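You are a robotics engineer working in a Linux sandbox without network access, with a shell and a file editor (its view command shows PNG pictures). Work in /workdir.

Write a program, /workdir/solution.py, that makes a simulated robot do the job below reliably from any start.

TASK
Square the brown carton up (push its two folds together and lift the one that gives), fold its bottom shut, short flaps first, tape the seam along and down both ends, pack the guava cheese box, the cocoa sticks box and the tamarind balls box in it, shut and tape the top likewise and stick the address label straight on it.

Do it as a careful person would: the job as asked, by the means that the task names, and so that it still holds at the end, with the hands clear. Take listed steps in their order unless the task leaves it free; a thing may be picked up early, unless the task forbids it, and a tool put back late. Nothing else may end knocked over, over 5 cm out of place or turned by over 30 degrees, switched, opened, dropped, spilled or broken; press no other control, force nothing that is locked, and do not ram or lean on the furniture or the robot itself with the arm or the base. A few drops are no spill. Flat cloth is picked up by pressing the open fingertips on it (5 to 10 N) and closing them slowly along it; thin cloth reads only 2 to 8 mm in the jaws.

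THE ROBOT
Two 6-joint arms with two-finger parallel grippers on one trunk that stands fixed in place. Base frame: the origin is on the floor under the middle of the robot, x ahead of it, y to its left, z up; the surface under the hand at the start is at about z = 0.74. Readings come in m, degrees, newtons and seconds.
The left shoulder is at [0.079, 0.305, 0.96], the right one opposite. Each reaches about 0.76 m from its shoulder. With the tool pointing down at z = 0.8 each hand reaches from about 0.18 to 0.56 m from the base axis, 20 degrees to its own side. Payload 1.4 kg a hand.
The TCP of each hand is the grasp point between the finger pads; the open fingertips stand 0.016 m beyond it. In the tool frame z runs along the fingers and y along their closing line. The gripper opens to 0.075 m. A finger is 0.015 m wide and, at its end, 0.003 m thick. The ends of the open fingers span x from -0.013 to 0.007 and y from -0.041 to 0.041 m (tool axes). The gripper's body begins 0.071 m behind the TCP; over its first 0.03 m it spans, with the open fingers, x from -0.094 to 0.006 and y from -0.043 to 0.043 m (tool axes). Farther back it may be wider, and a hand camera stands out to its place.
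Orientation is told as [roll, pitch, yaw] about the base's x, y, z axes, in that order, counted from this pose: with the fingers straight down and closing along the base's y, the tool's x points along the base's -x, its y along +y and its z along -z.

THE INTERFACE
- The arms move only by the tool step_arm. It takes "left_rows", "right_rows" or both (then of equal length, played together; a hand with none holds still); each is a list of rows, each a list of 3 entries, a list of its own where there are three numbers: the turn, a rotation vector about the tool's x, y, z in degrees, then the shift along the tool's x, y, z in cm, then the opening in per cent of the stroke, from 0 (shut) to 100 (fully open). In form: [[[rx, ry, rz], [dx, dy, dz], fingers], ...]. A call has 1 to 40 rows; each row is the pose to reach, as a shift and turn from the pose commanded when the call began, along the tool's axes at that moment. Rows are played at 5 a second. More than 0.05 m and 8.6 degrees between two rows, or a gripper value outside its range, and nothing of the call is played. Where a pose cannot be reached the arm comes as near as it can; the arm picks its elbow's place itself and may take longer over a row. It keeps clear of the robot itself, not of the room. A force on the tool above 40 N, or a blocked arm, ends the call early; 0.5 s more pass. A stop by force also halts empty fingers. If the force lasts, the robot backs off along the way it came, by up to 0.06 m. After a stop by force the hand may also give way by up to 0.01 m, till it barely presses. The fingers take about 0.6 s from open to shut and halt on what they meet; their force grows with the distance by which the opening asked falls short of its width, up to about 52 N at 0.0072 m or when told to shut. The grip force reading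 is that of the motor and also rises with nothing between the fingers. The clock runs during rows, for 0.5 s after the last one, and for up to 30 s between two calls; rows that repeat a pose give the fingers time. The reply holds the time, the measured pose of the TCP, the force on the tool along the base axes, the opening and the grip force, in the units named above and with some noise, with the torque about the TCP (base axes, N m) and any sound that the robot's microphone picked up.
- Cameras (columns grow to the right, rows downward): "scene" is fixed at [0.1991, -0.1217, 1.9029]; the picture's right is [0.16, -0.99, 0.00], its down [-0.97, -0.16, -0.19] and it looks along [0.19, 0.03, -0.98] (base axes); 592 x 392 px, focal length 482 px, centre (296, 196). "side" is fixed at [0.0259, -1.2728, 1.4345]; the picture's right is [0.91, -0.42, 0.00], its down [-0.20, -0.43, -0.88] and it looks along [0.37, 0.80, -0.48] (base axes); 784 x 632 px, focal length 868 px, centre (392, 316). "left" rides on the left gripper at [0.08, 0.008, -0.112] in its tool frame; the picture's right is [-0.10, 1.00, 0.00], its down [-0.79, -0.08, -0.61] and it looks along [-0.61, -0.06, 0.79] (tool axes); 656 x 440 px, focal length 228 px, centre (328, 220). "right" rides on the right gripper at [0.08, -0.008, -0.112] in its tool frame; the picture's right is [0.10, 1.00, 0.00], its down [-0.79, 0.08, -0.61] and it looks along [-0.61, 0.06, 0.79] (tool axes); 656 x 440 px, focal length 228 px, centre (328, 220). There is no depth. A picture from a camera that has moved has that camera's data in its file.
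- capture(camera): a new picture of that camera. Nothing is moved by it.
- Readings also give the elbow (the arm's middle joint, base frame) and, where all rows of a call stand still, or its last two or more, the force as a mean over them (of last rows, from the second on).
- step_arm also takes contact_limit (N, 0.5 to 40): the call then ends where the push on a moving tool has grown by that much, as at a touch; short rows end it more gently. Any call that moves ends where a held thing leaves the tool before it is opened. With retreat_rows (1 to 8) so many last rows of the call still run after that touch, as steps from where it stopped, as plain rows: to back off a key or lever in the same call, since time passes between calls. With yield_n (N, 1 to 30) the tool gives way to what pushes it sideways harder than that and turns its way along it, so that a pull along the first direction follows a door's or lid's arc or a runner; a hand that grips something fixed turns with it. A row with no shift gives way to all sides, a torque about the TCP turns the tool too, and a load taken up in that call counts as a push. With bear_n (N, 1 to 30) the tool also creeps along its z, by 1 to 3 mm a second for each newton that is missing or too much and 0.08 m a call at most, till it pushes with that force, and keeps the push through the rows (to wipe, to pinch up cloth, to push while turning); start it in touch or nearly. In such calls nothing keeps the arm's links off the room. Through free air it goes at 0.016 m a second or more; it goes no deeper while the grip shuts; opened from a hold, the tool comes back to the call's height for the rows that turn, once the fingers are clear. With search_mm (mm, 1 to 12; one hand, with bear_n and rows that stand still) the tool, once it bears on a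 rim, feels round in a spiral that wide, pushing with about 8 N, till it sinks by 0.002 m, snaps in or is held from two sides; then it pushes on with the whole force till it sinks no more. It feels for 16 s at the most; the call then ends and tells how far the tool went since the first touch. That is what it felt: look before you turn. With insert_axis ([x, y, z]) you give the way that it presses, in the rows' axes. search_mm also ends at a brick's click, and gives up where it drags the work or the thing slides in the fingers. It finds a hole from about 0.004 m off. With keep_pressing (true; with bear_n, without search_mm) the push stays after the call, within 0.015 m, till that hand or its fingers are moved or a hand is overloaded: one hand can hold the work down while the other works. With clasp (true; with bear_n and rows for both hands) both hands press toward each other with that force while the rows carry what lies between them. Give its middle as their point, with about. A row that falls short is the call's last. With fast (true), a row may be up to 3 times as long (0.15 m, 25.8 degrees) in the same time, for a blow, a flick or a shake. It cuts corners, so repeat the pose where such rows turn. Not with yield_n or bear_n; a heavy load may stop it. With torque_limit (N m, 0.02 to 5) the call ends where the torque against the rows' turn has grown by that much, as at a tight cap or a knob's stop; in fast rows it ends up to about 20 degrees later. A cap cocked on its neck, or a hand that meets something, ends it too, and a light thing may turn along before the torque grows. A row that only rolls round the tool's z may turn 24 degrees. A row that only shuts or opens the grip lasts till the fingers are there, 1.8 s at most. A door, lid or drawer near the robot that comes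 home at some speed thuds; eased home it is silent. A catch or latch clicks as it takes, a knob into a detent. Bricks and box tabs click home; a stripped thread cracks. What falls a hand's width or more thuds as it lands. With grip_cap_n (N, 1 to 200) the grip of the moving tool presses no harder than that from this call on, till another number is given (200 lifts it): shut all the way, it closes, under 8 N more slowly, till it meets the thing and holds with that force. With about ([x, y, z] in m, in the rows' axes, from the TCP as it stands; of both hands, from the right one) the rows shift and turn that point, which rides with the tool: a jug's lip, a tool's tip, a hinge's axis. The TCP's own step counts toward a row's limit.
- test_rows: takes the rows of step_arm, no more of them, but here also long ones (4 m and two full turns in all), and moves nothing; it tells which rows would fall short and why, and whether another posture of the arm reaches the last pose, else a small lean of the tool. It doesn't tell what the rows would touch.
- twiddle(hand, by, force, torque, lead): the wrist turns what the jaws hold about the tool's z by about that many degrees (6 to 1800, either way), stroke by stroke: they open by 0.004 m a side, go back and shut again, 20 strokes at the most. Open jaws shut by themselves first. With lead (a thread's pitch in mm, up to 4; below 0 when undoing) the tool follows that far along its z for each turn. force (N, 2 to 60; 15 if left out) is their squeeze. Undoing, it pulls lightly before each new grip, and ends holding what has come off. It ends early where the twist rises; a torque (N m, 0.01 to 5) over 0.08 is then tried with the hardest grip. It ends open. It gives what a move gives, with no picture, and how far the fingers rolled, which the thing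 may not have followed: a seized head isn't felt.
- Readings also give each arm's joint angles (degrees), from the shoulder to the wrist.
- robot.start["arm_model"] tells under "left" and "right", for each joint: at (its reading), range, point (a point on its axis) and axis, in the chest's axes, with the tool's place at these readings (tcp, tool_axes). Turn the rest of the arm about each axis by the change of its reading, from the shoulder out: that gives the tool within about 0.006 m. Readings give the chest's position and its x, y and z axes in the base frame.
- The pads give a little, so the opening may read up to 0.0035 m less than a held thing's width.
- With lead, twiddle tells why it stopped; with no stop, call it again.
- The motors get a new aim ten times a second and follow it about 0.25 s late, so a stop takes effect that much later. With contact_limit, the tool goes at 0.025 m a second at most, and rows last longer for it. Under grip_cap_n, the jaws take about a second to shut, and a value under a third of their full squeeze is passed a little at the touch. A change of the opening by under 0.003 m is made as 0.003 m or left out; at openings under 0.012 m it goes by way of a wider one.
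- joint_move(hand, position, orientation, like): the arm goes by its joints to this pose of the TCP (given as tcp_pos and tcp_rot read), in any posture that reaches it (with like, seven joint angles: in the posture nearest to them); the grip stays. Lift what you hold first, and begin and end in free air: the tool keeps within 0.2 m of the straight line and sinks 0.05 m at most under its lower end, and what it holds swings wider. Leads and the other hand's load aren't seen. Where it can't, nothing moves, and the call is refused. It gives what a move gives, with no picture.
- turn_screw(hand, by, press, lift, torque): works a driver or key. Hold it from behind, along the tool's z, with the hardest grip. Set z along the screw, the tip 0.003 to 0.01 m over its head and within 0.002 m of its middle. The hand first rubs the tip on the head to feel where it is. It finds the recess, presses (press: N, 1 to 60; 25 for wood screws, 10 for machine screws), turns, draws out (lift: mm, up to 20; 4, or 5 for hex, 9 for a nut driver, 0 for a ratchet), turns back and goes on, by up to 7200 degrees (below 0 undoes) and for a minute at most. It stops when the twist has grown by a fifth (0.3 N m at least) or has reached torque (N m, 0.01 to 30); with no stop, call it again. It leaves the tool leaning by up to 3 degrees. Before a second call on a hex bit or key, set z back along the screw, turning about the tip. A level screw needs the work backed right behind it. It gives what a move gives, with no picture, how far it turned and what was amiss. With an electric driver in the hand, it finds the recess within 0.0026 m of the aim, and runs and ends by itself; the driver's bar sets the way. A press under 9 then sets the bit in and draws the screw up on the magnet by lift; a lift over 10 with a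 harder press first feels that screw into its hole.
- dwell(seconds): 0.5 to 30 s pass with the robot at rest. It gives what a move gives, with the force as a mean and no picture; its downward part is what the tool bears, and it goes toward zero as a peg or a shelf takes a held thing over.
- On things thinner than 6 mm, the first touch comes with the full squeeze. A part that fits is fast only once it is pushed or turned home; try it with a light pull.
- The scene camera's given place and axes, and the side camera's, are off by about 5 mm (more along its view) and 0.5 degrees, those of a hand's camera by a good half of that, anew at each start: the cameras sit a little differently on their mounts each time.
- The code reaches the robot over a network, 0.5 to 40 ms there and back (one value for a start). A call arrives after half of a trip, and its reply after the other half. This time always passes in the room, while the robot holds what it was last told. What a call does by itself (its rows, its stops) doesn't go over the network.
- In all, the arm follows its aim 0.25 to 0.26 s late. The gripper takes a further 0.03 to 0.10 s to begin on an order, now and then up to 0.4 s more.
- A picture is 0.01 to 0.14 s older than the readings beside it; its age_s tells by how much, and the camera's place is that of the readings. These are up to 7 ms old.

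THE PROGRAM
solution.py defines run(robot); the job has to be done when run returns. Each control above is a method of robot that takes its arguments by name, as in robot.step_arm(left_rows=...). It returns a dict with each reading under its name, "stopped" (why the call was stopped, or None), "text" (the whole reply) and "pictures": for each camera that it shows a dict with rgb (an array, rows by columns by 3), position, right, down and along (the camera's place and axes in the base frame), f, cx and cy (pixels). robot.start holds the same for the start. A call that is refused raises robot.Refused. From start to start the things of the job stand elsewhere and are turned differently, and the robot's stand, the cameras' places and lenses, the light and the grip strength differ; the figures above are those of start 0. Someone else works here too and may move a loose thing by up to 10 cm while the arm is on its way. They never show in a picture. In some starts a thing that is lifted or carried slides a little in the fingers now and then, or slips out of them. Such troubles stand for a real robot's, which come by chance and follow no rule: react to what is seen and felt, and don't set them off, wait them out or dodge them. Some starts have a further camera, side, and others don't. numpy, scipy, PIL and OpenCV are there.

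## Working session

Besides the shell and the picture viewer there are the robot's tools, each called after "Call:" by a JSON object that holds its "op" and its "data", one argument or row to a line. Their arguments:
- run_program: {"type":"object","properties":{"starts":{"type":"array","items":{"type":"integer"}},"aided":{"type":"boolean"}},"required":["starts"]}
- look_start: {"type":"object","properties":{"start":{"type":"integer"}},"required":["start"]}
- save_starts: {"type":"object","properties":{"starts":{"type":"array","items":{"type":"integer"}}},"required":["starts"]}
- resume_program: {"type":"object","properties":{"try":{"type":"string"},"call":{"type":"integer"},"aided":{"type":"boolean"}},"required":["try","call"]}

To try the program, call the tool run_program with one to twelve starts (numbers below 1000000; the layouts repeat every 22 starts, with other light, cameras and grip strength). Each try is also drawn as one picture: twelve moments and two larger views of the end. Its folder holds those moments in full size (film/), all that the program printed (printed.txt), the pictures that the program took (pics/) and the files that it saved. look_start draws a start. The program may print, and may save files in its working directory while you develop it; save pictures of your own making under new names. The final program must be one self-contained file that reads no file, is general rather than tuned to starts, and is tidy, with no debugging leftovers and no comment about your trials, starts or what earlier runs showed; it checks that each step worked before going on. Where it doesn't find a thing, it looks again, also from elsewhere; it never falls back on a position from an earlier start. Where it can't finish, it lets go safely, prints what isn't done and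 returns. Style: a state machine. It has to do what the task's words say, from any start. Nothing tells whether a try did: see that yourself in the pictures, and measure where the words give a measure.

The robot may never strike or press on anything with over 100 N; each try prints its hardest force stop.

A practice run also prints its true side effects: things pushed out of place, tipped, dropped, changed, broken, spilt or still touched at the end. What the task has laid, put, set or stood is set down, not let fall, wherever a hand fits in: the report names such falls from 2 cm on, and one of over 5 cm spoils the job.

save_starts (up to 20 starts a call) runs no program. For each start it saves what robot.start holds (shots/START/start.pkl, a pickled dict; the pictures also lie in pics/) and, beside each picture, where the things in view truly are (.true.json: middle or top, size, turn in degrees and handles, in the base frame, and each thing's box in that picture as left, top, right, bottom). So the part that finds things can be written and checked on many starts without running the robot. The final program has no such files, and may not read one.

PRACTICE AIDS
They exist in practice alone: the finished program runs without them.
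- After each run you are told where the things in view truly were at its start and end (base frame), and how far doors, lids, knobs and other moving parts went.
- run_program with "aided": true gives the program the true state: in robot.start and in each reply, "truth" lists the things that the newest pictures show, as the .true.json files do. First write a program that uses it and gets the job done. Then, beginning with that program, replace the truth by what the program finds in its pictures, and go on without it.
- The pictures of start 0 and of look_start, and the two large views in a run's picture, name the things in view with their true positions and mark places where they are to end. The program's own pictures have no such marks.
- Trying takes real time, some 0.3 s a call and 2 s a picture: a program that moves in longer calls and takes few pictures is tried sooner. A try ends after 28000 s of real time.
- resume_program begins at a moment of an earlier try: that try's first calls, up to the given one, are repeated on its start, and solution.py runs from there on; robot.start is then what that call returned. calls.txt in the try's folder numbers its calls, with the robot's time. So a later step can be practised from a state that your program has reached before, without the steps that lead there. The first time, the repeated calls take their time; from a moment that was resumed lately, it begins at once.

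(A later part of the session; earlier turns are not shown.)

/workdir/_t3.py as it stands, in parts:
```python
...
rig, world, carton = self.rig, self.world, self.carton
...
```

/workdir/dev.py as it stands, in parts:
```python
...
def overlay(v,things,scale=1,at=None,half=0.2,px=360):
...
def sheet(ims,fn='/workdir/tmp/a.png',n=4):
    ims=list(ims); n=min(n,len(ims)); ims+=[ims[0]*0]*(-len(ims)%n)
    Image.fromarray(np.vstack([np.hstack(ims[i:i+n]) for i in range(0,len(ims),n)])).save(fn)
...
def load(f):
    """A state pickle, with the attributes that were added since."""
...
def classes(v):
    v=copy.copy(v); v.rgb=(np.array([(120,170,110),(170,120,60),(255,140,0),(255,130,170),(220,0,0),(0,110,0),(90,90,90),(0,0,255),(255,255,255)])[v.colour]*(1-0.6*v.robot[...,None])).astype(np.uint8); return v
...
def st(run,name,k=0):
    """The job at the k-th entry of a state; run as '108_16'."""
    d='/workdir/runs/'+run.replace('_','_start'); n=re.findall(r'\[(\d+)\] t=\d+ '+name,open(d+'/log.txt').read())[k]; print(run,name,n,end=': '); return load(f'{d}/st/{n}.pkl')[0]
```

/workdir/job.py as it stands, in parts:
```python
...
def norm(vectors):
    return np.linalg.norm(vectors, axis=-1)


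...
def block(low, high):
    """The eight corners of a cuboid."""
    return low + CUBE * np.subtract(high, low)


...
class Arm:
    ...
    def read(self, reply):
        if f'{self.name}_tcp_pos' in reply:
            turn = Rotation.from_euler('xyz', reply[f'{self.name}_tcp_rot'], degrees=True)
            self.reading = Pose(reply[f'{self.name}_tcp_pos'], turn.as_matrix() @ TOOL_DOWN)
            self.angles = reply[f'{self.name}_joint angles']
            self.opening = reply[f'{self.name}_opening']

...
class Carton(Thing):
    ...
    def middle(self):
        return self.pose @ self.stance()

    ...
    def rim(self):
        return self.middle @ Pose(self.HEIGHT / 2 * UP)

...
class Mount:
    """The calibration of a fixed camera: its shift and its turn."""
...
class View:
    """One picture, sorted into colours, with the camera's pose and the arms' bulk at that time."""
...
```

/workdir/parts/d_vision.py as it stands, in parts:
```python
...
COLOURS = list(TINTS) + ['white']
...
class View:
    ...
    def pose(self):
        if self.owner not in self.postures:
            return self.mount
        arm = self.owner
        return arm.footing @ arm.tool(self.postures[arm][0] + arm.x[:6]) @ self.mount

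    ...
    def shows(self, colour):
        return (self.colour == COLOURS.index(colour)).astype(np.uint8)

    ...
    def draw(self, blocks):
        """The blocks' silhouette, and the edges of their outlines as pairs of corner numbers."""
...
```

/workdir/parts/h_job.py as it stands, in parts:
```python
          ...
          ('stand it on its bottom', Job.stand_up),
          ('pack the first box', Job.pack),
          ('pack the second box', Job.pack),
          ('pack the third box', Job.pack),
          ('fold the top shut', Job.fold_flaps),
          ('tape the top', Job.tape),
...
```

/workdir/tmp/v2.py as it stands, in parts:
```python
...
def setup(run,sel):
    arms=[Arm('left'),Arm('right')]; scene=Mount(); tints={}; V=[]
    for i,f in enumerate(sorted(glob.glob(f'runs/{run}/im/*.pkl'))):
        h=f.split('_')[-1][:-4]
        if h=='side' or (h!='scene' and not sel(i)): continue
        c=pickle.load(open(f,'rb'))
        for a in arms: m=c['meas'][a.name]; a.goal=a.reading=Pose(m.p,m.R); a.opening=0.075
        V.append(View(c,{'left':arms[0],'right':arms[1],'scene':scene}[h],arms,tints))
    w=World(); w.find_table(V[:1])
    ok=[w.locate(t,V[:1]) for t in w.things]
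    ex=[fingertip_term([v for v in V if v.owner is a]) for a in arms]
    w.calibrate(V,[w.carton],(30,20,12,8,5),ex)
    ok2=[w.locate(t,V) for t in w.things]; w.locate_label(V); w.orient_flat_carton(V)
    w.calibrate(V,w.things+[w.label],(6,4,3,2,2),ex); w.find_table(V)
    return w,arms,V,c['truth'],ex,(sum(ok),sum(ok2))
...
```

View /workdir/runs/168_start123/film.png

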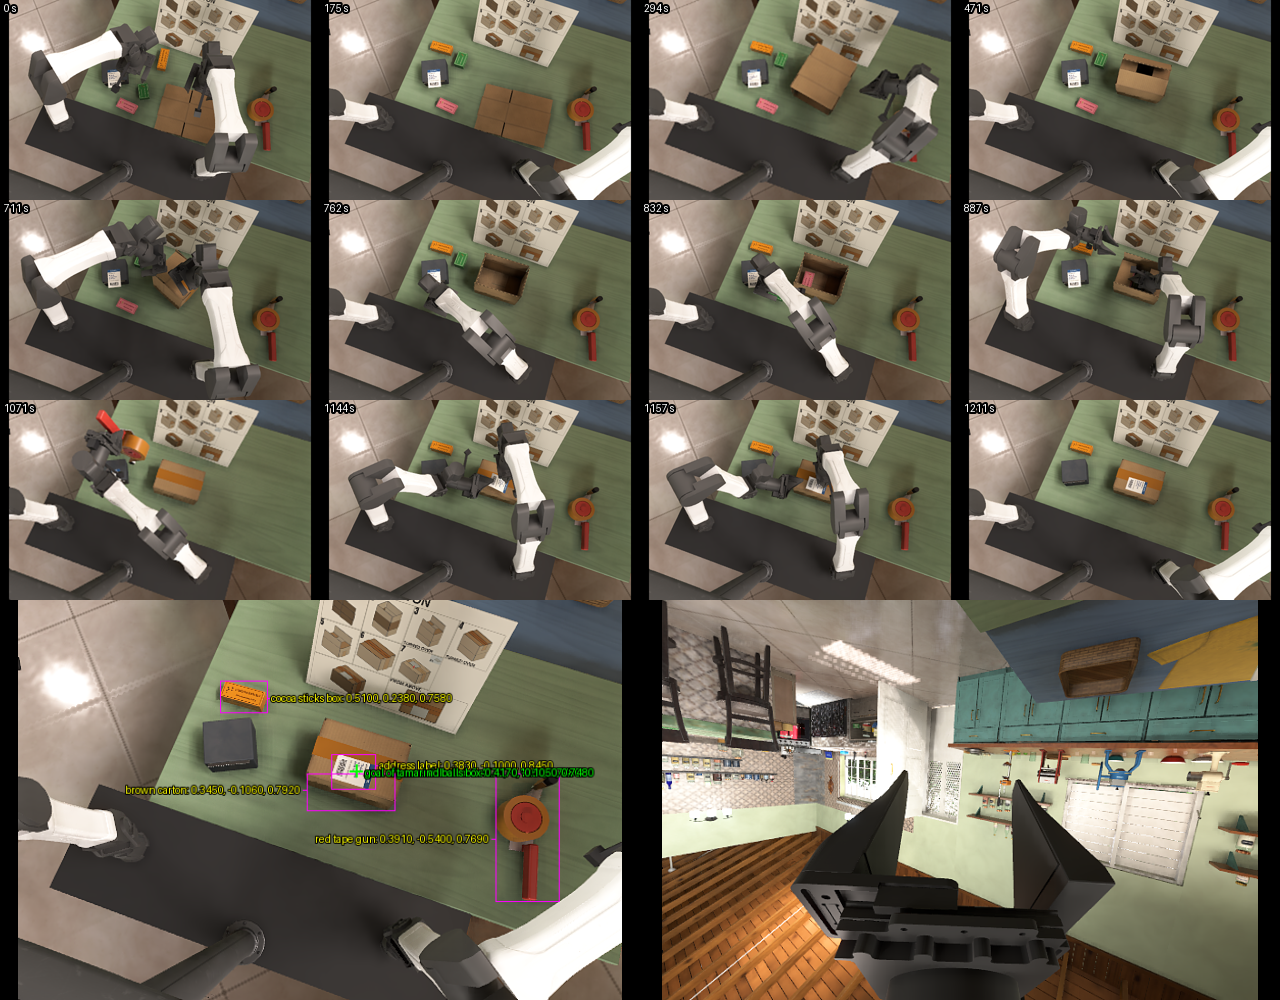

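```bash
cd /workdir; sed -n 1,175p parts/d_vision.py; ls runs/168_start123/pics | grep png | tr '\n' ' ' | cut -c1-2600; cat runs/168_start123/pics/000_scene.json | head -c 600
```

```text
# ------------------------------------------------------------------------------ vision

# Tints as log(red / green) and log(blue / green), counted from the table's own.
TINTS = {'table': [(0, 0), (-0.02, -0.1)],
         'card': [(0.36, -0.12), (0.31, -0.04), (0.42, -0.28)],
         'orange': [(0.55, -0.55), (0.62, -1.0), (0.7, -1.6)],
         'pink': [(0.45, 0.25), (0.68, 0.29), (0.95, 0.36)],
         'red': [(0.95, 0.12), (1.4, 0.05)],
         'green': [(-0.17, -0.06), (-0.3, -0.22), (-0.55, -0.4)],
         'grey': [(0.12, 0.24), (0.19, 0.17)],
         'blue': [(-0.15, 0.5)]}
COLOURS = list(TINTS) + ['white']
FINGERTIPS = np.array([(0.005, -0.0394, 0.016), (0.005, 0.0394, 0.016)])


class Mount:
    """The calibration of a fixed camera: its shift and its turn."""

    def __init__(self):
        self.x = np.zeros(6)
        self.sigma = np.array([0.005, 0.005, 0.01, 0.5, 0.5, 0.5])


class View:
    """One picture, sorted into colours, with the camera's pose and the arms' bulk at that time."""

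    def __init__(self, picture, owner, arms, table_tints):
        self.rgb, self.owner = np.asarray(picture['rgb']), owner
        self.size = self.rgb.shape[:2]
        self.focal, self.centre = picture['f'], np.array([picture['cx'], picture['cy']]) - 0.5
        axes = np.column_stack([picture['right'], picture['down'], picture['along']])
        self.told = Pose(picture['position'], Rotation.from_matrix(axes).as_matrix())
        self.postures = {arm: (arm.joints(arm.footing.inverse() @ arm.pose) - arm.x[:6], arm.opening)
                         for arm in arms}
        if owner in arms:
            self.told = owner.reading.inverse() @ self.told
        self.colour = self.sort_colours(table_tints.setdefault(owner, []))
        self.robot = None
        self.mask_robot()

    @property
    def mount(self):
        return self.told @ Pose(self.owner.x[-6:-3], rotation(self.owner.x[-3:]))

    @property
    def pose(self):
        if self.owner not in self.postures:
            return self.mount
        arm = self.owner
        return arm.footing @ arm.tool(self.postures[arm][0] + arm.x[:6]) @ self.mount

    def project(self, points, pose=None):
        """The pixels of points, and their depths."""
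        local = (pose or self.pose).inverse() @ points
        depth = local[..., 2]
        return self.centre + self.focal * local[..., :2] / np.maximum(depth, 0.01)[..., None], depth

    def on_table(self, pixels):
        """Where the rays of pixels meet the table's plane."""
        pose = self.pose
        rays = np.c_[(pixels - self.centre) / self.focal, np.ones(len(pixels))] @ pose.R.T
        return pose.p + rays * (TABLE - pose.p[2]) / np.minimum(rays[:, 2:], -1e-3)

    def sort_colours(self, known_tints):
        logs = np.log(cv2.GaussianBlur(self.rgb.astype(np.float32), (0, 0), 0.7) + 4)
        tint = logs[..., [0, 2, 1]] - logs[..., 1:2] * (1, 1, 0)
        rows, columns = np.mgrid[:self.size[0]:4, :self.size[1]:4].reshape(2, -1)
        sample, spots = tint[rows, columns], self.on_table(np.c_[columns, rows])
        green = ((np.abs(spots[:, :2] - (0.45, -0.2)) < (0.14, 0.45)).all(1)
                 & (sample[:, 0] < 0.15) & (sample @ (1, 0.6, 0) < -0.14))
        if green.sum() > 150:
            known_tints.append(np.median(sample[green], 0))
        if not known_tints:
            return np.full(self.size, COLOURS.index('blue'))
        tint -= np.median(known_tints, 0)
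        kinds = [(k, shade) for k, shades in enumerate(TINTS.values()) for shade in shades]
        distances = [(tint[..., 0] - u) ** 2 + 0.6 * (tint[..., 1] - v) ** 2 for _, (u, v) in kinds]
        colour = np.array([k for k, _ in kinds])[np.argmin(distances, 0)]
        colour[(colour == COLOURS.index('grey')) & (tint[..., 2] > 0.05)] = COLOURS.index('white')
        colour[(colour == COLOURS.index('table')) & (tint[..., 2] < -1.15)] = COLOURS.index('grey')
        colour[(colour == COLOURS.index('table')) & within_print(logs[..., 0])] = COLOURS.index('green')
        return colour.astype(np.uint8)

    def shows(self, colour):
        return (self.colour == COLOURS.index(colour)).astype(np.uint8)

    def mask_robot(self):
        self.robot = np.zeros(self.size, np.uint8)
        for arm, (q, opening) in self.postures.items():
            balls = arm.balls(q + arm.x[:6], opening)
            for pixel, depth, radius in zip(*self.project(balls[:, :3]), balls[:, 3]):
                if depth > radius + 0.03:
                    slant = math.hypot(self.focal, norm(pixel - self.centre))
                    cv2.circle(self.robot, pixel.round().astype(int).tolist(),
                               int(slant * (radius + 0.004) / depth) + 2, 1, -1)

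    def draw(self, blocks):
        """The blocks' silhouette, and the edges of their outlines as pairs of corner numbers."""
        mask, edges = np.zeros(self.size, np.uint8), []
        for k, (pixels, depths) in enumerate(zip(*self.project(blocks))):
            if depths.min() > 0.02:
                hull = cv2.convexHull(pixels.astype(np.float32), returnPoints=False).ravel()
                cv2.fillConvexPoly(mask, (pixels[hull] * 16).round().astype(np.int32), 1, shift=4)
                edges += zip(8 * k + hull, 8 * k + np.roll(hull, -1))
        return mask, np.array(edges, int).reshape(-1, 2)

    def evidence(self, thing, others):
        """Per pixel: 1 in the thing's colours, -1 in others, 0 where something may hide it.

        Thin print on it is passed over, and white amid its colours counts half, as a gleam.
        """
        weights = np.array([thing.colours.get(name, -1) for name in COLOURS], np.float32)
        shown = cv2.morphologyEx(weights[self.colour], cv2.MORPH_CLOSE, np.ones((5, 5)))
        shown += np.float32((shown == 0) & (cv2.blur(np.float32(shown == 1), (61, 61)) > 0.05)) / 2
        hidden = self.robot.copy()
        for other in others:
            hidden |= cv2.dilate(self.draw(other.bulk())[0], np.ones((3, 3)))
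        return shown * (1 - hidden)

    def outline(self, thing):
        """Pixels round a thing's silhouette, as a function that follows the thing, and their normals."""
        mask, edges = self.draw(thing.blocks())
        corners = self.project(thing.blocks().reshape(-1, 3))[0]
        counts = np.minimum(norm(corners[edges[:, 1]] - corners[edges[:, 0]]) / 3, 25).astype(int)
        first, last = np.repeat(edges, counts, 0).T
        share = np.concatenate([[]] + [(np.arange(n) + 0.5) / n for n in counts])[:, None]
        outward = unit(corners[last] - corners[first])[:, ::-1] * (1, -1)

        def samples():
            points = thing.blocks().reshape(-1, 3)
            return self.project(points[first] * (1 - share) + points[last] * share)[0]

        outer = look_up(mask, samples() + 2 * outward) == 0
        return lambda: samples()[outer], outward[outer]

    def outline_term(self, thing, evidence, reach):
        """Match the thing's outline to colour steps within reach; gives the misfit's function."""
        samples, outward = self.outline(thing)
        pixels = samples()
        steps = np.arange(-reach - 3, reach + 3) + 0.5
        profile = look_up(evidence, pixels[:, None] + steps[:, None] * outward[:, None])
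        windows = np.lib.stride_tricks.sliding_window_view(profile, 6, axis=1)
        contrast = windows @ np.repeat([1 / 6, -1 / 6], 3)
        offsets = np.arange(-reach, reach + 1)
        best = (contrast - 0.15 * np.abs(offsets) / reach).argmax(1)
        each = np.arange(len(best))
        found = pixels + outward * (offsets[best] + windows[each, best].sum(1) / 2)[:, None]
        good = contrast[each, best] > 0.65
        if good.sum() < 4:
            return None
        return lambda: ((samples() - found) * outward).sum(1)[good]


def within_print(brightness):
    """What thin bright lines enclose. Only its printed frame tells the green box's gleam from the table."""
    lines = cv2.morphologyEx(brightness, cv2.MORPH_TOPHAT, np.ones((7, 7))) > 0.08
    return ndimage.binary_opening(ndimage.binary_fill_holes(lines), iterations=6)


def look_up(image, pixels):
    """Interpolate an image at a row or at rows of pixels; 0 outside of it."""
    if not pixels.size:
        return np.zeros(pixels.shape[:-1])
    rows = pixels.astype(np.float32).reshape(-1, *pixels.shape[-2:])
    return cv2.remap(image, rows, None, cv2.INTER_LINEAR).reshape(pixels.shape[:-1])


def improve(priors, terms, tolerance):
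    """One robust Gauss-Newton step on the x of all that priors names.

    Each term is a function that gives misfits in pixels, with what it depends on.
    """
    slots = [(item, k) for item in priors for k in np.flatnonzero(item.sigma)]
    normal = np.eye(len(slots))
    slope = np.array([(item.x[k] - priors[item][k]) / item.sigma[k] for item, k in slots])
000_left.png 000_right.png 000_scene.png 000_side.png 006_scene.png 009_left.png 011_left.png 014_left.png 016_left.png 019_left.png 021_left.png 024_left.png 027_left.png 029_left.png 032_left.png 036_right.png 039_right.png 041_right.png 044_right.png 046_right.png 049_right.png 051_right.png 054_right.png 056_right.png 059_right.png 061_scene.png 066_scene.png 067_left.png 069_left.png 073_left.png 084_scene.png 085_left.png 088_scene.png 089_left.png 091_left.png 095_left.png 108_scene.png 111_scene.png 112_right.png 114_right.png 118_right.png 125_scene.png 126_right.png 127_scene.png 130_scene.png 131_right.png 139_scene.png 140_right.png 143_scene.png 144_right.png 149_scene.png 150_right.png 153_scene.png 154_right.png 161_scene.png 162_right.png 163_scene.png 168_scene.png 169_left.png 170_right.png 195_scene.png 196_left.png 197_right.png 198_scene.png 202_scene.png 203_left.png 216_scene.png 217_left.png 218_right.png 219_scene.png 224_scene.png 225_left.png 226_right.png 237_scene.png 238_left.png 271_scene.png 272_left.png 273_right.png 276_scene.png 277_right.png 279_right.png 283_right.png 285_right.png 290_scene.png 291_left.png 292_right.png 304_scene.png 305_right.png 308_scene.png 309_right.png 311_right.png 315_right.png 317_right.png 322_scene.png 323_left.png 324_right.png 330_right.png 335_right.png 339_right.png 342_right.png 347_right.png 352_right.png 356_right.png 360_right.png 366_right.png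 371_right.png 376_right.png 380_right.png 384_right.png 388_right.png 397_right.png 402_right.png 406_right.png 420_scene.png 421_right.png 422_scene.png 425_scene.png 426_right.png 466_scene.png 467_left.png 468_right.png 469_scene.png 473_scene.png 474_left.png 486_scene.png 487_left.png 488_right.png 489_right.png 491_scene.png 492_scene.png 496_scene.png 497_right.png 499_right.png 503_right.png 507_scene.png 508_right.png 514_right.png 515_scene.png 520_scene.png 521_left.png 523_left.png 527_left.png 536_scene.png 537_left.png 538_scene.png 543_scene.png 544_right.png 546_right.png 550_right.png 554_scene.png 555_right.png 561_right.png 562_scene.png 567_scene.png 568_left.png 569_right.png 579_scene.png 580_left.png 612_scene.png 613_left.png 614_right.png 617_scene.png 618_right.png 620_right.png 624_right.png 626_right.png 631_scene.png 632_left.png 633_right.png 639_right.png 644_right.png 648_right.png 651_right.png 656_right.png 660_right.png 664_right.png 668_right.png 674_right.png 680_right.png 684_right.png 688_right.png 692_right.png 696_right.png 704_right.png 709_right.png 713_right.png 727_scene.png 728_right.png 730_sce
{"position": [0.1106, -0.1101, 1.7246], "right": [0.3276, -0.9448, 0.0], "down": [-0.9228, -0.3199, -0.2147], "along": [0.2029, 0.0703, -0.9767], "f": 388.7, "cx": 296.0, "cy": 196.0, "age_s": 0.048}
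```

```bash
cd /workdir; awk '$2>735 && $2<885' runs/168_start123/calls.txt | grep -n capture | tr '\n' ';'; echo; grep -n "def put_down" -A50 parts/g_skills.py
```

```text
7:452 746.1 s capture;8:453 746.2 s capture;9:454 746.3 s capture;10:455 746.6 s capture;12:457 750.3 s capture;13:458 750.4 s capture;17:462 762.0 s capture;18:463 762.1 s capture;20:465 763.4 s capture;24:469 767.1 s capture;28:473 775.4 s capture;29:474 775.5 s capture;35:480 785.7 s capture;36:481 785.8 s capture;41:486 797.0 s capture;42:487 797.0 s capture;44:489 798.3 s capture;48:493 802.0 s capture;57:502 817.8 s capture;58:503 817.9 s capture;59:504 819.1 s capture;64:509 832.1 s capture;65:510 832.2 s capture;67:512 833.4 s capture;71:516 837.2 s capture;75:520 845.4 s capture;76:521 845.5 s capture;82:527 855.5 s capture;83:528 855.6 s capture;88:533 866.9 s capture;89:534 867.0 s capture;90:535 867.0 s capture;
200:    def put_down(self, arm, place):
201-        pose = place @ arm.grip
202-        self.rig.travel(arm, pose.raised(0.03))
203-        self.close_in({arm: [pose.raised(0.015), pose.raised(-0.001)]}, 0.03)
204-        self.release(arm)
205-
206-    def carry_box(self, box, *choices):
207-        """Move a box to a place that one of the hands can bring it to, from the first of the choices that has one."""
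208-        rig, obstacles = self.rig, self.world.obstacles(but=[box])
209-
210-        def ease(arm, pose):
211-            return rig.ease(arm, column(pose), obstacles, box.jaws)
212-
213-        def holds_at(place):
214-            return ranked(((arm, box.grip(turn, shift, lean, cant), box.grip(turn, shift, lean, 0, cant))
215-                           for cant in (0, 10, -10) for shift in (0, 0.02, -0.02) for lean in (0, 15, -15, 30, -30, 45)
216-                           for turn in (0, 180) for arm in rig.arms), lambda hold: ease(hold[0], place @ hold[1]), 8)
217-
218-        def way_ease(way):
219-            place, ((arm, _, seated), margin) = way
220-            return min(margin, ease(arm, place @ seated))
221-
222-        holds = list(itertools.islice(holds_at(box.pose), 16))
223-        ways = (best_of(itertools.product(places, holds), way_ease, min(8, holds[0][1]))[0] for places in choices if holds)
224-        way = next(filter(None, ways), None)
225-        if not way:
226-            self.drag_out(box, lambda place: any(margin >= 8 for _, margin in holds_at(place))
227-                          and self.world.depth_on_top(place @ box.balls[:, :3]).min() > 0.075)
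228-        place, ((arm, grip, seated), _) = way
229-        self.park(rig.other(arm))
230-        self.take(arm, box, grip, BOX_GRIP)
231-        rig.move(arm, arm.goal.raised(0.03))
232-        arm.grip = seated
233-        self.put_down(arm, place)
234-        self.find(box, arm)
235-
236-    def drag(self, thing, arm, way, jaws, load):
237-        """Drag a thing under the fingertips; way gives their first and last pose for the thing as it lies."""
238-        rig = self.rig
239-        self.park(rig.other(arm))
240-        self.approach(thing, {arm: way()[0].raised(HOVER)}, jaws)
241-        (first, last), thing.handled = way(), True
242-        self.close_in({arm: [first.raised(0.015), first]}, 0.03)
243-        rig.shove(arm, last, load)
244-        rig.move(arm, last, last.raised(HOVER))
245-        thing.x[:2] += (last @ TIP - first @ TIP)[:2]
246-        self.find(thing, arm)
247-
248-    def drag_out(self, thing, is_good):
249-        """Drag a thing that no hand can take, by its top, to a good and free place nearby."""
250-        rig, obstacles, parts = self.rig, self.world.obstacles(but=[thing]), thing.shape()
```

```bash
cd /workdir; awk '$2>795 && $2<900' runs/168_start124/calls.txt | grep capture | tr '\n' ';'; ls runs/168_start124/pics | grep png | awk -F_ '$1>560 && $1<640' | tr '\n' ' '; cat > _t.py <<'E'
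from dev import *
import json
j,*_=load('runs/161_start233/st/406.pkl')
def V(run,name,tints):
    p=json.load(open(f'runs/{run}/pics/{name}.json')); p['rgb']=np.array(Image.open(f'runs/{run}/pics/{name}.png').convert('RGB'))
    return View(p,Mount(),j.rig.arms,tints)
ims=[]
for run,names,at in(('168_start123',['491_scene','515_scene'],(0.42,-0.1,0.82)),('168_start124',[n[:-4] for n in sorted(os.listdir('runs/168_start124/pics')) if n.endswith('scene.png') and 575<int(n[:3])<612],(0.42,-0.18,0.82))):
    for n in names:
        v=V(run,n,{}); v.robot*=0; print(run,n)
        ims+=[overlay(v,[],at=at,half=0.17,px=300),overlay(classes(v),[],at=at,half=0.17,px=300)]
sheet(ims,n=6)
E
python3 _t.py
```

```text
515 795.2 s capture;516 795.3 s capture;519 800.2 s capture;520 800.3 s capture;522 802.5 s capture;524 803.8 s capture;525 803.8 s capture;533 818.1 s capture;534 818.2 s capture;540 828.1 s capture;541 828.1 s capture;546 839.0 s capture;547 839.0 s capture;549 840.3 s capture;553 843.9 s capture;562 854.5 s capture;563 854.6 s capture;564 854.7 s capture;569 866.7 s capture;570 866.7 s capture;572 867.9 s capture;576 871.6 s capture;582 884.2 s capture;583 884.3 s capture;584 884.4 s capture;589 899.8 s capture;590 899.9 s capture;591 899.9 s capture;563_scene.png 564_right.png 570_right.png 571_scene.png 576_scene.png 577_left.png 579_left.png 583_left.png 592_scene.png 593_left.png 594_scene.png 599_scene.png 600_right.png 602_right.png 606_right.png 612_right.png 613_scene.png 614_scene.png 619_scene.png 620_left.png 621_right.png 631_scene.png 632_left.png 168_start123 491_scene
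168_start123 515_scene
168_start124 576_scene
168_start124 592_scene
168_start124 594_scene
168_start124 599_scene
```

View /workdir/tmp/a.png

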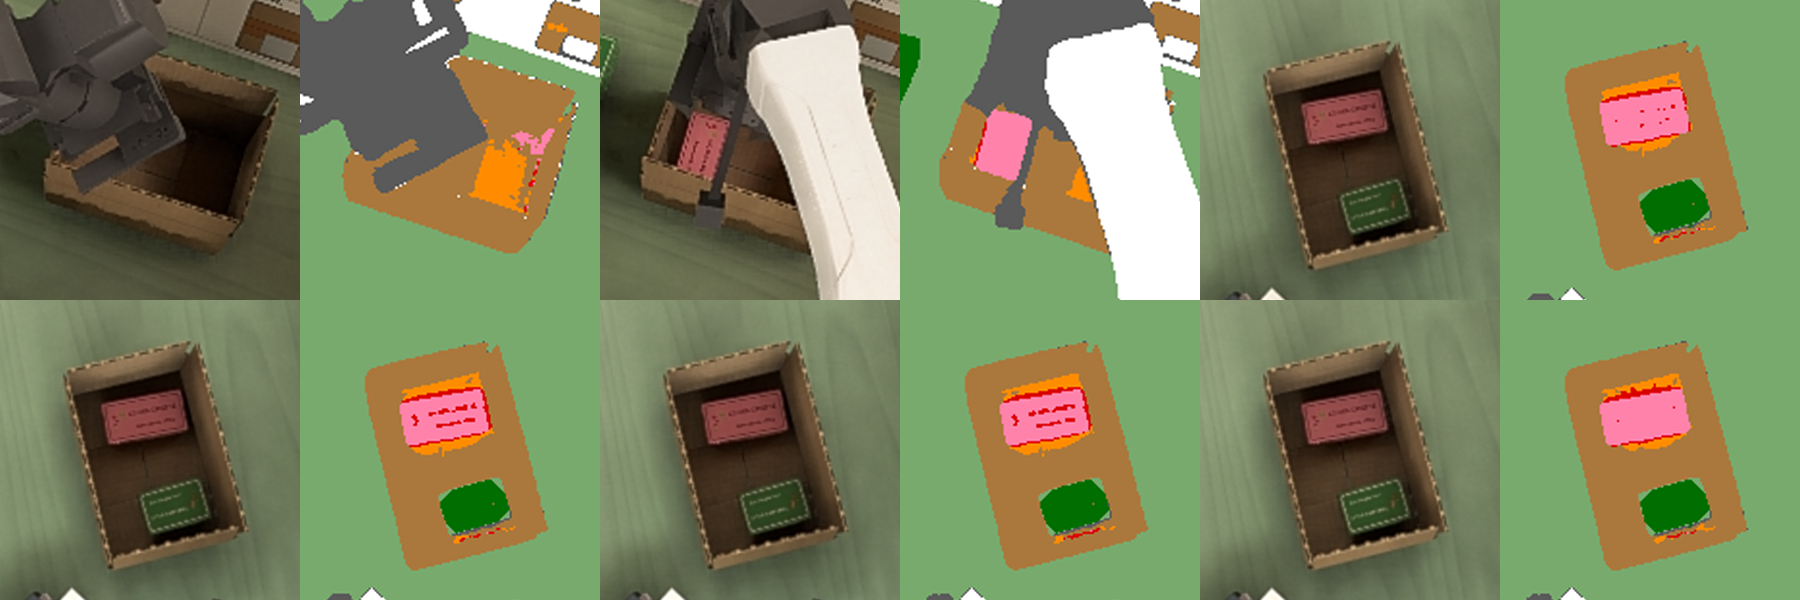

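```bash
cd /workdir; grep -n "def is_there" -A16 parts/d_vision.py; cat > _t.py <<'E'
from dev import *
rows=[]
for d in sorted(glob.glob('runs/16[15]_start*'))+sorted(glob.glob('runs/15[56]_start*')):
    L=open(d+'/log.txt').read().splitlines()
    at=lambda name:[int(l[1:l.index(']')]) for l in L if l.startswith('[') and name in l]
    if not at('fold the top shut'): continue
    a,b=at('pack the first')[0],at('fold the top shut')[0]
    fs=[(int(f[-8:-4]),f) for f in sorted(glob.glob(d+'/im/*.pkl'))]
    for n,f in fs:
        if not a<=n<=b+10: continue
        w,thing,views,T=pickle.load(open(f,'rb'))
        for view in views:
            if not isinstance(view.owner,Mount): continue
            mouth=view.draw(w.carton.rim@block((-0.09,-0.06,0.07),(0.09,0.06,0.07))[None])[0]
            free=(mouth*(1-view.robot)).sum()/mouth.sum()
            if free<0.9 or any(x.load for x in view.postures): continue
            pixel=norm(view.pose.p-w.carton.middle.p)/view.focal
            bright=view.rgb.max(2).astype(float); ref=np.median(bright[view.shows('table')>0])
            for box in w.boxes:
                hues=[name for name in COLOURS if box.colours.get('green' if name=='table' else name,0)>0.7]
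                A=[]
                for k in (0,0.2,0.3,0.4,0.5,0.7):
                    p=cv2.morphologyEx((mouth*(1-view.robot)*sum(map(view.shows,hues))*(bright>k*ref)).astype(np.uint8),cv2.MORPH_OPEN,np.ones((round(0.012/pixel),)*2))
                    A.append(p.sum()**0.5*pixel*1e3)
                rows.append((box.name[:5],not box.on_table,d[-3:],n,np.array(A)))
pickle.dump(rows,open('tmp/rows.pkl','wb'))
for name in('guava','cocoa','tamar'):
    for inside in(True,False):
        A=np.array([r[4] for r in rows if r[:2]==(name,inside)])
        print(name,inside,len(A),'min',A.min(0).round(),'p10',np.percentile(A,10,0).round(),'p90',np.percentile(A,90,0).round(),'max',A.max(0).round())
E
python3 _t.py
```

```text
229:def is_there(thing, evidence):
230-    """Whether the pictures speak for the thing's place, and less against it."""
231-    votes = agreement(evidence, thing.pose @ inner_points(thing)[None])
232-    return (votes > 0.2).mean() > max(0.25, 1.2 * (votes < -0.2).mean())
233-
234-
235-def is_gone(thing, evidence):
236-    return (agreement(evidence, thing.pose @ inner_points(thing)[None]) < -0.2).mean() > 0.4
237-
238-
239-def search(thing, evidence, spots, yaws):
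240-    """Put the thing at the spot and the yaw that agree best with the pictures."""
241-    points = inner_points(thing)
242-    scores = np.array([agreement(evidence, spots[:, None] + points @ rz(yaw).T).mean(1) for yaw in yaws])
243-    k, spot = np.unravel_index(scores.argmax(), scores.shape)
244-    thing.put(Pose(spots[spot], rz(yaws[k])))
245-
guava True 202 min [43. 43. 43. 41.  0.  0.] p10 [53. 50. 49. 47. 43.  1.] p90 [75. 72. 70. 69. 67. 59.] max [78. 74. 73. 72. 71. 67.]
guava False 150 min [0. 0. 0. 0. 0. 0.] p10 [0. 0. 0. 0. 0. 0.] p90 [0. 0. 0. 0. 0. 0.] max [0. 0. 0. 0. 0. 0.]
cocoa True 91 min [0. 0. 0. 0. 0. 0.] p10 [19.  0.  0.  0.  0.  0.] p90 [73. 72. 70. 68. 67. 56.] max [89. 82. 75. 71. 69. 64.]
cocoa False 261 min [0. 0. 0. 0. 0. 0.] p10 [0. 0. 0. 0. 0. 0.] p90 [38. 28.  0.  0.  0.  0.] max [79. 71. 55. 23.  0.  0.]
tamar True 194 min [0. 0. 0. 0. 0. 0.] p10 [30. 28.  0.  0.  0.  0.] p90 [63. 62. 61. 55. 39.  0.] max [65. 65. 63. 61. 51. 39.]
tamar False 158 min [0. 0. 0. 0. 0. 0.] p10 [0. 0. 0. 0. 0. 0.] p90 [0. 0. 0. 0. 0. 0.] max [0. 0. 0. 0. 0. 0.]
```

```bash
cd /workdir; cat > _t.py <<'E'
from dev import *
import json
def areas(w,box,view):
    mouth=view.draw(w.carton.rim@block((-0.09,-0.06,0.07),(0.09,0.06,0.07))[None])[0]*(1-view.robot)
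    pixel=norm(view.pose.p-w.carton.middle.p)/view.focal
    bright=view.rgb.max(2).astype(float); card=bright[(mouth*view.shows('card'))>0]
    if not len(card): return np.zeros(5)
    ref=np.median(card)
    hues=[name for name in COLOURS if box.colours.get('green' if name=='table' else name,0)>0.7]
    return np.array([cv2.morphologyEx((mouth*sum(map(view.shows,hues))*(bright>k*ref)).astype(np.uint8),cv2.MORPH_OPEN,np.ones((round(0.012/pixel),)*2)).sum()**0.5*pixel*1e3 for k in(0,0.6,0.8,1,1.3)])
rows=[]
for d in sorted(glob.glob('runs/16[15]_start*'))+sorted(glob.glob('runs/15[56]_start*')):
    L=open(d+'/log.txt').read().splitlines()
    ent=[(int(l[1:l.index(']')]),l) for l in L if l.startswith('[')]
    pics=sorted(f for f in os.listdir(d+'/pics') if f.endswith('png') and not f.startswith('000'))
    caps=[int(l.split()[0]) for l in open(d+'/calls.txt') if 'capture' in l]
    pics.sort(key=lambda f:int(f.split('_')[0]))
    if len(pics)!=len(caps): print(d,len(pics),len(caps)); continue
    byc=dict(zip(caps,pics))
    for (n0,l0),(n1,l1) in zip(ent,ent[1:]):
        if 'pack the' in l0 and l0.split(' ',2)[2]!=l1.split(' ',2)[2] and os.path.exists(f'{d}/st/{n1}.pkl'):
            j,*_=load(f'{d}/st/{n1}.pkl'); f=byc.get(n1)
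            if not f: print('no pic',d,n1); continue
            p=json.load(open(f'{d}/pics/{f[:-4]}.json')); p['rgb']=np.array(Image.open(f'{d}/pics/{f}').convert('RGB'))
            v=View(p,j.right if 'right' in f else j.rig.scene,j.rig.arms,j.rig.table_tints)
            for box in j.world.boxes:
                rows.append((box.name[:5],'new' if box is j.packed[-1] else 'in' if box in j.packed else 'out',d[-3:],f,areas(j.world,box,v)))
for name in('guava','cocoa','tamar'):
    for s in('new','out'):
        R=[r for r in rows if r[:2]==(name,s)]; A=np.array([r[4] for r in R])
        print(name,s,len(A),'min',A.min(0).round(),'p10',np.percentile(A,10,0).round(),'p90',np.percentile(A,90,0).round(),'max',A.max(0).round())
        for r in R:
            if (s=='new' and r[4][3]<35) or (s=='out' and r[4][1]>15): print('    ',*r[2:4],r[4].round())
E
python3 _t.py
```

```text
guava new 42 min [34. 13.  0.  0.  0.] p10 [36. 35. 35. 33. 25.] p90 [43. 43. 42. 41. 40.] max [45. 44. 44. 43. 43.]
     237 605_right.png [35. 35. 35. 34. 25.]
     205 495_right.png [41. 13.  0.  0.  0.]
     209 525_right.png [34. 20.  0.  0.  0.]
     210 599_right.png [42. 40. 40. 32. 13.]
     214 537_right.png [42. 35.  0.  0.  0.]
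     216 575_right.png [35. 34. 34. 33. 27.]
     220 596_right.png [35. 35. 35. 34. 31.]
guava out 27 min [0. 0. 0. 0. 0.] p10 [0. 0. 0. 0. 0.] p90 [0. 0. 0. 0. 0.] max [0. 0. 0. 0. 0.]
cocoa new 42 min [41.  0.  0.  0.  0.] p10 [44. 42. 40. 36. 16.] p90 [51. 48. 47. 46. 45.] max [72. 50. 47. 47. 46.]
     225 577_scene.png [41.  0.  0.  0.  0.]
     235 649_right.png [46. 44. 39. 25.  0.]
     237 558_right.png [44. 43. 43. 31.  0.]
     210 668_right.png [41. 38. 33. 22. 21.]
cocoa out 66 min [0. 0. 0. 0. 0.] p10 [0. 0. 0. 0. 0.] p90 [15.  0.  0.  0.  0.] max [47.  0.  0.  0.  0.]
tamar new 42 min [25.  0.  0.  0.  0.] p10 [26.  2.  0.  0.  0.] p90 [54. 54. 50. 36.  0.] max [65. 61. 59. 53. 26.]
     224 567_scene.png [38.  0.  0.  0.  0.]
     225 505_scene.png [43.  0.  0.  0.  0.]
     226 509_right.png [29. 29. 27.  0.  0.]
     228 586_scene.png [65. 61. 59. 29.  0.]
     230 557_right.png [28. 28. 24.  0.  0.]
     231 681_right.png [32. 32. 32. 31.  0.]
     232 685_right.png [29. 29. 29. 22.  0.]
     233 585_right.png [32. 32. 32. 26.  0.]
     234 556_right.png [34. 34. 33. 28.  0.]
     235 555_right.png [34. 33. 21.  0.  0.]
     238 586_right.png [29. 29. 21.  0.  0.]
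     239 550_right.png [27. 27. 20.  0.  0.]
     240 635_scene.png [54. 54. 50. 22.  0.]
     241 501_right.png [26. 26. 23.  0.  0.]
     242 544_scene.png [44. 44. 39. 14.  0.]
     243 522_right.png [31. 31. 30.  0.  0.]
     244 656_right.png [26. 25. 21.  0.  0.]
     245 505_scene.png [26. 22.  0.  0.  0.]
     251 497_right.png [28. 28. 27. 15.  0.]
     202 474_scene.png [27.  0.  0.  0.  0.]
     203 478_right.png [36. 34.  0.  0.  0.]
     204 482_right.png [34. 34. 32. 18.  0.]
     205 542_right.png [31. 31. 31. 29.  0.]
     206 574_scene.png [43.  0.  0.  0.  0.]
     207 492_right.png [31. 31. 22.  0.  0.]
     208 543_right.png [38. 38. 31.  0.  0.]
     210 621_right.png [26. 25.  0.  0.  0.]
     211 549_scene.png [30. 30. 30. 30.  0.]
     213 528_right.png [28. 27. 13.  0.  0.]
     214 584_right.png [28. 28. 28. 28. 25.]
     215 542_scene.png [46.  0.  0.  0.  0.]
     216 603_scene.png [48. 48. 48. 31.  0.]
     217 547_right.png [30. 30. 29.  0.  0.]
     219 497_right.png [32. 32. 31. 21.  0.]
     220 549_right.png [30. 29. 24.  0.  0.]
     221 521_right.png [25. 25. 17.  0.  0.]
     222 671_right.png [26. 26. 22.  0.  0.]
tamar out 33 min [0. 0. 0. 0. 0.] p10 [0. 0. 0. 0. 0.] p90 [0. 0. 0. 0. 0.] max [0. 0. 0. 0. 0.]
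```

```bash
cd /workdir && grep -n "note_if_packed\|shows_packed\|def pack\|def take_stock\|def find" parts/*.py
```

```text
parts/e_world.py:28:    def find_table(self, views):
parts/e_world.py:80:    def shows_packed(self, box, view):
parts/g_skills.py:56:    def find(self, thing, *arms):
parts/g_skills.py:76:    def take_stock(self):
parts/h_job.py:638:    def packing_grip(self, box, place, obstacles):
parts/h_job.py:661:    def pack(self):
parts/h_job.py:664:        if any(self.note_if_packed(box) for box in world.boxes if box.on_table and box.handled):
parts/h_job.py:692:        if not self.note_if_packed(box):
parts/h_job.py:695:    def note_if_packed(self, box):
parts/h_job.py:704:        if any(self.world.shows_packed(box, view) for view in views()):
```

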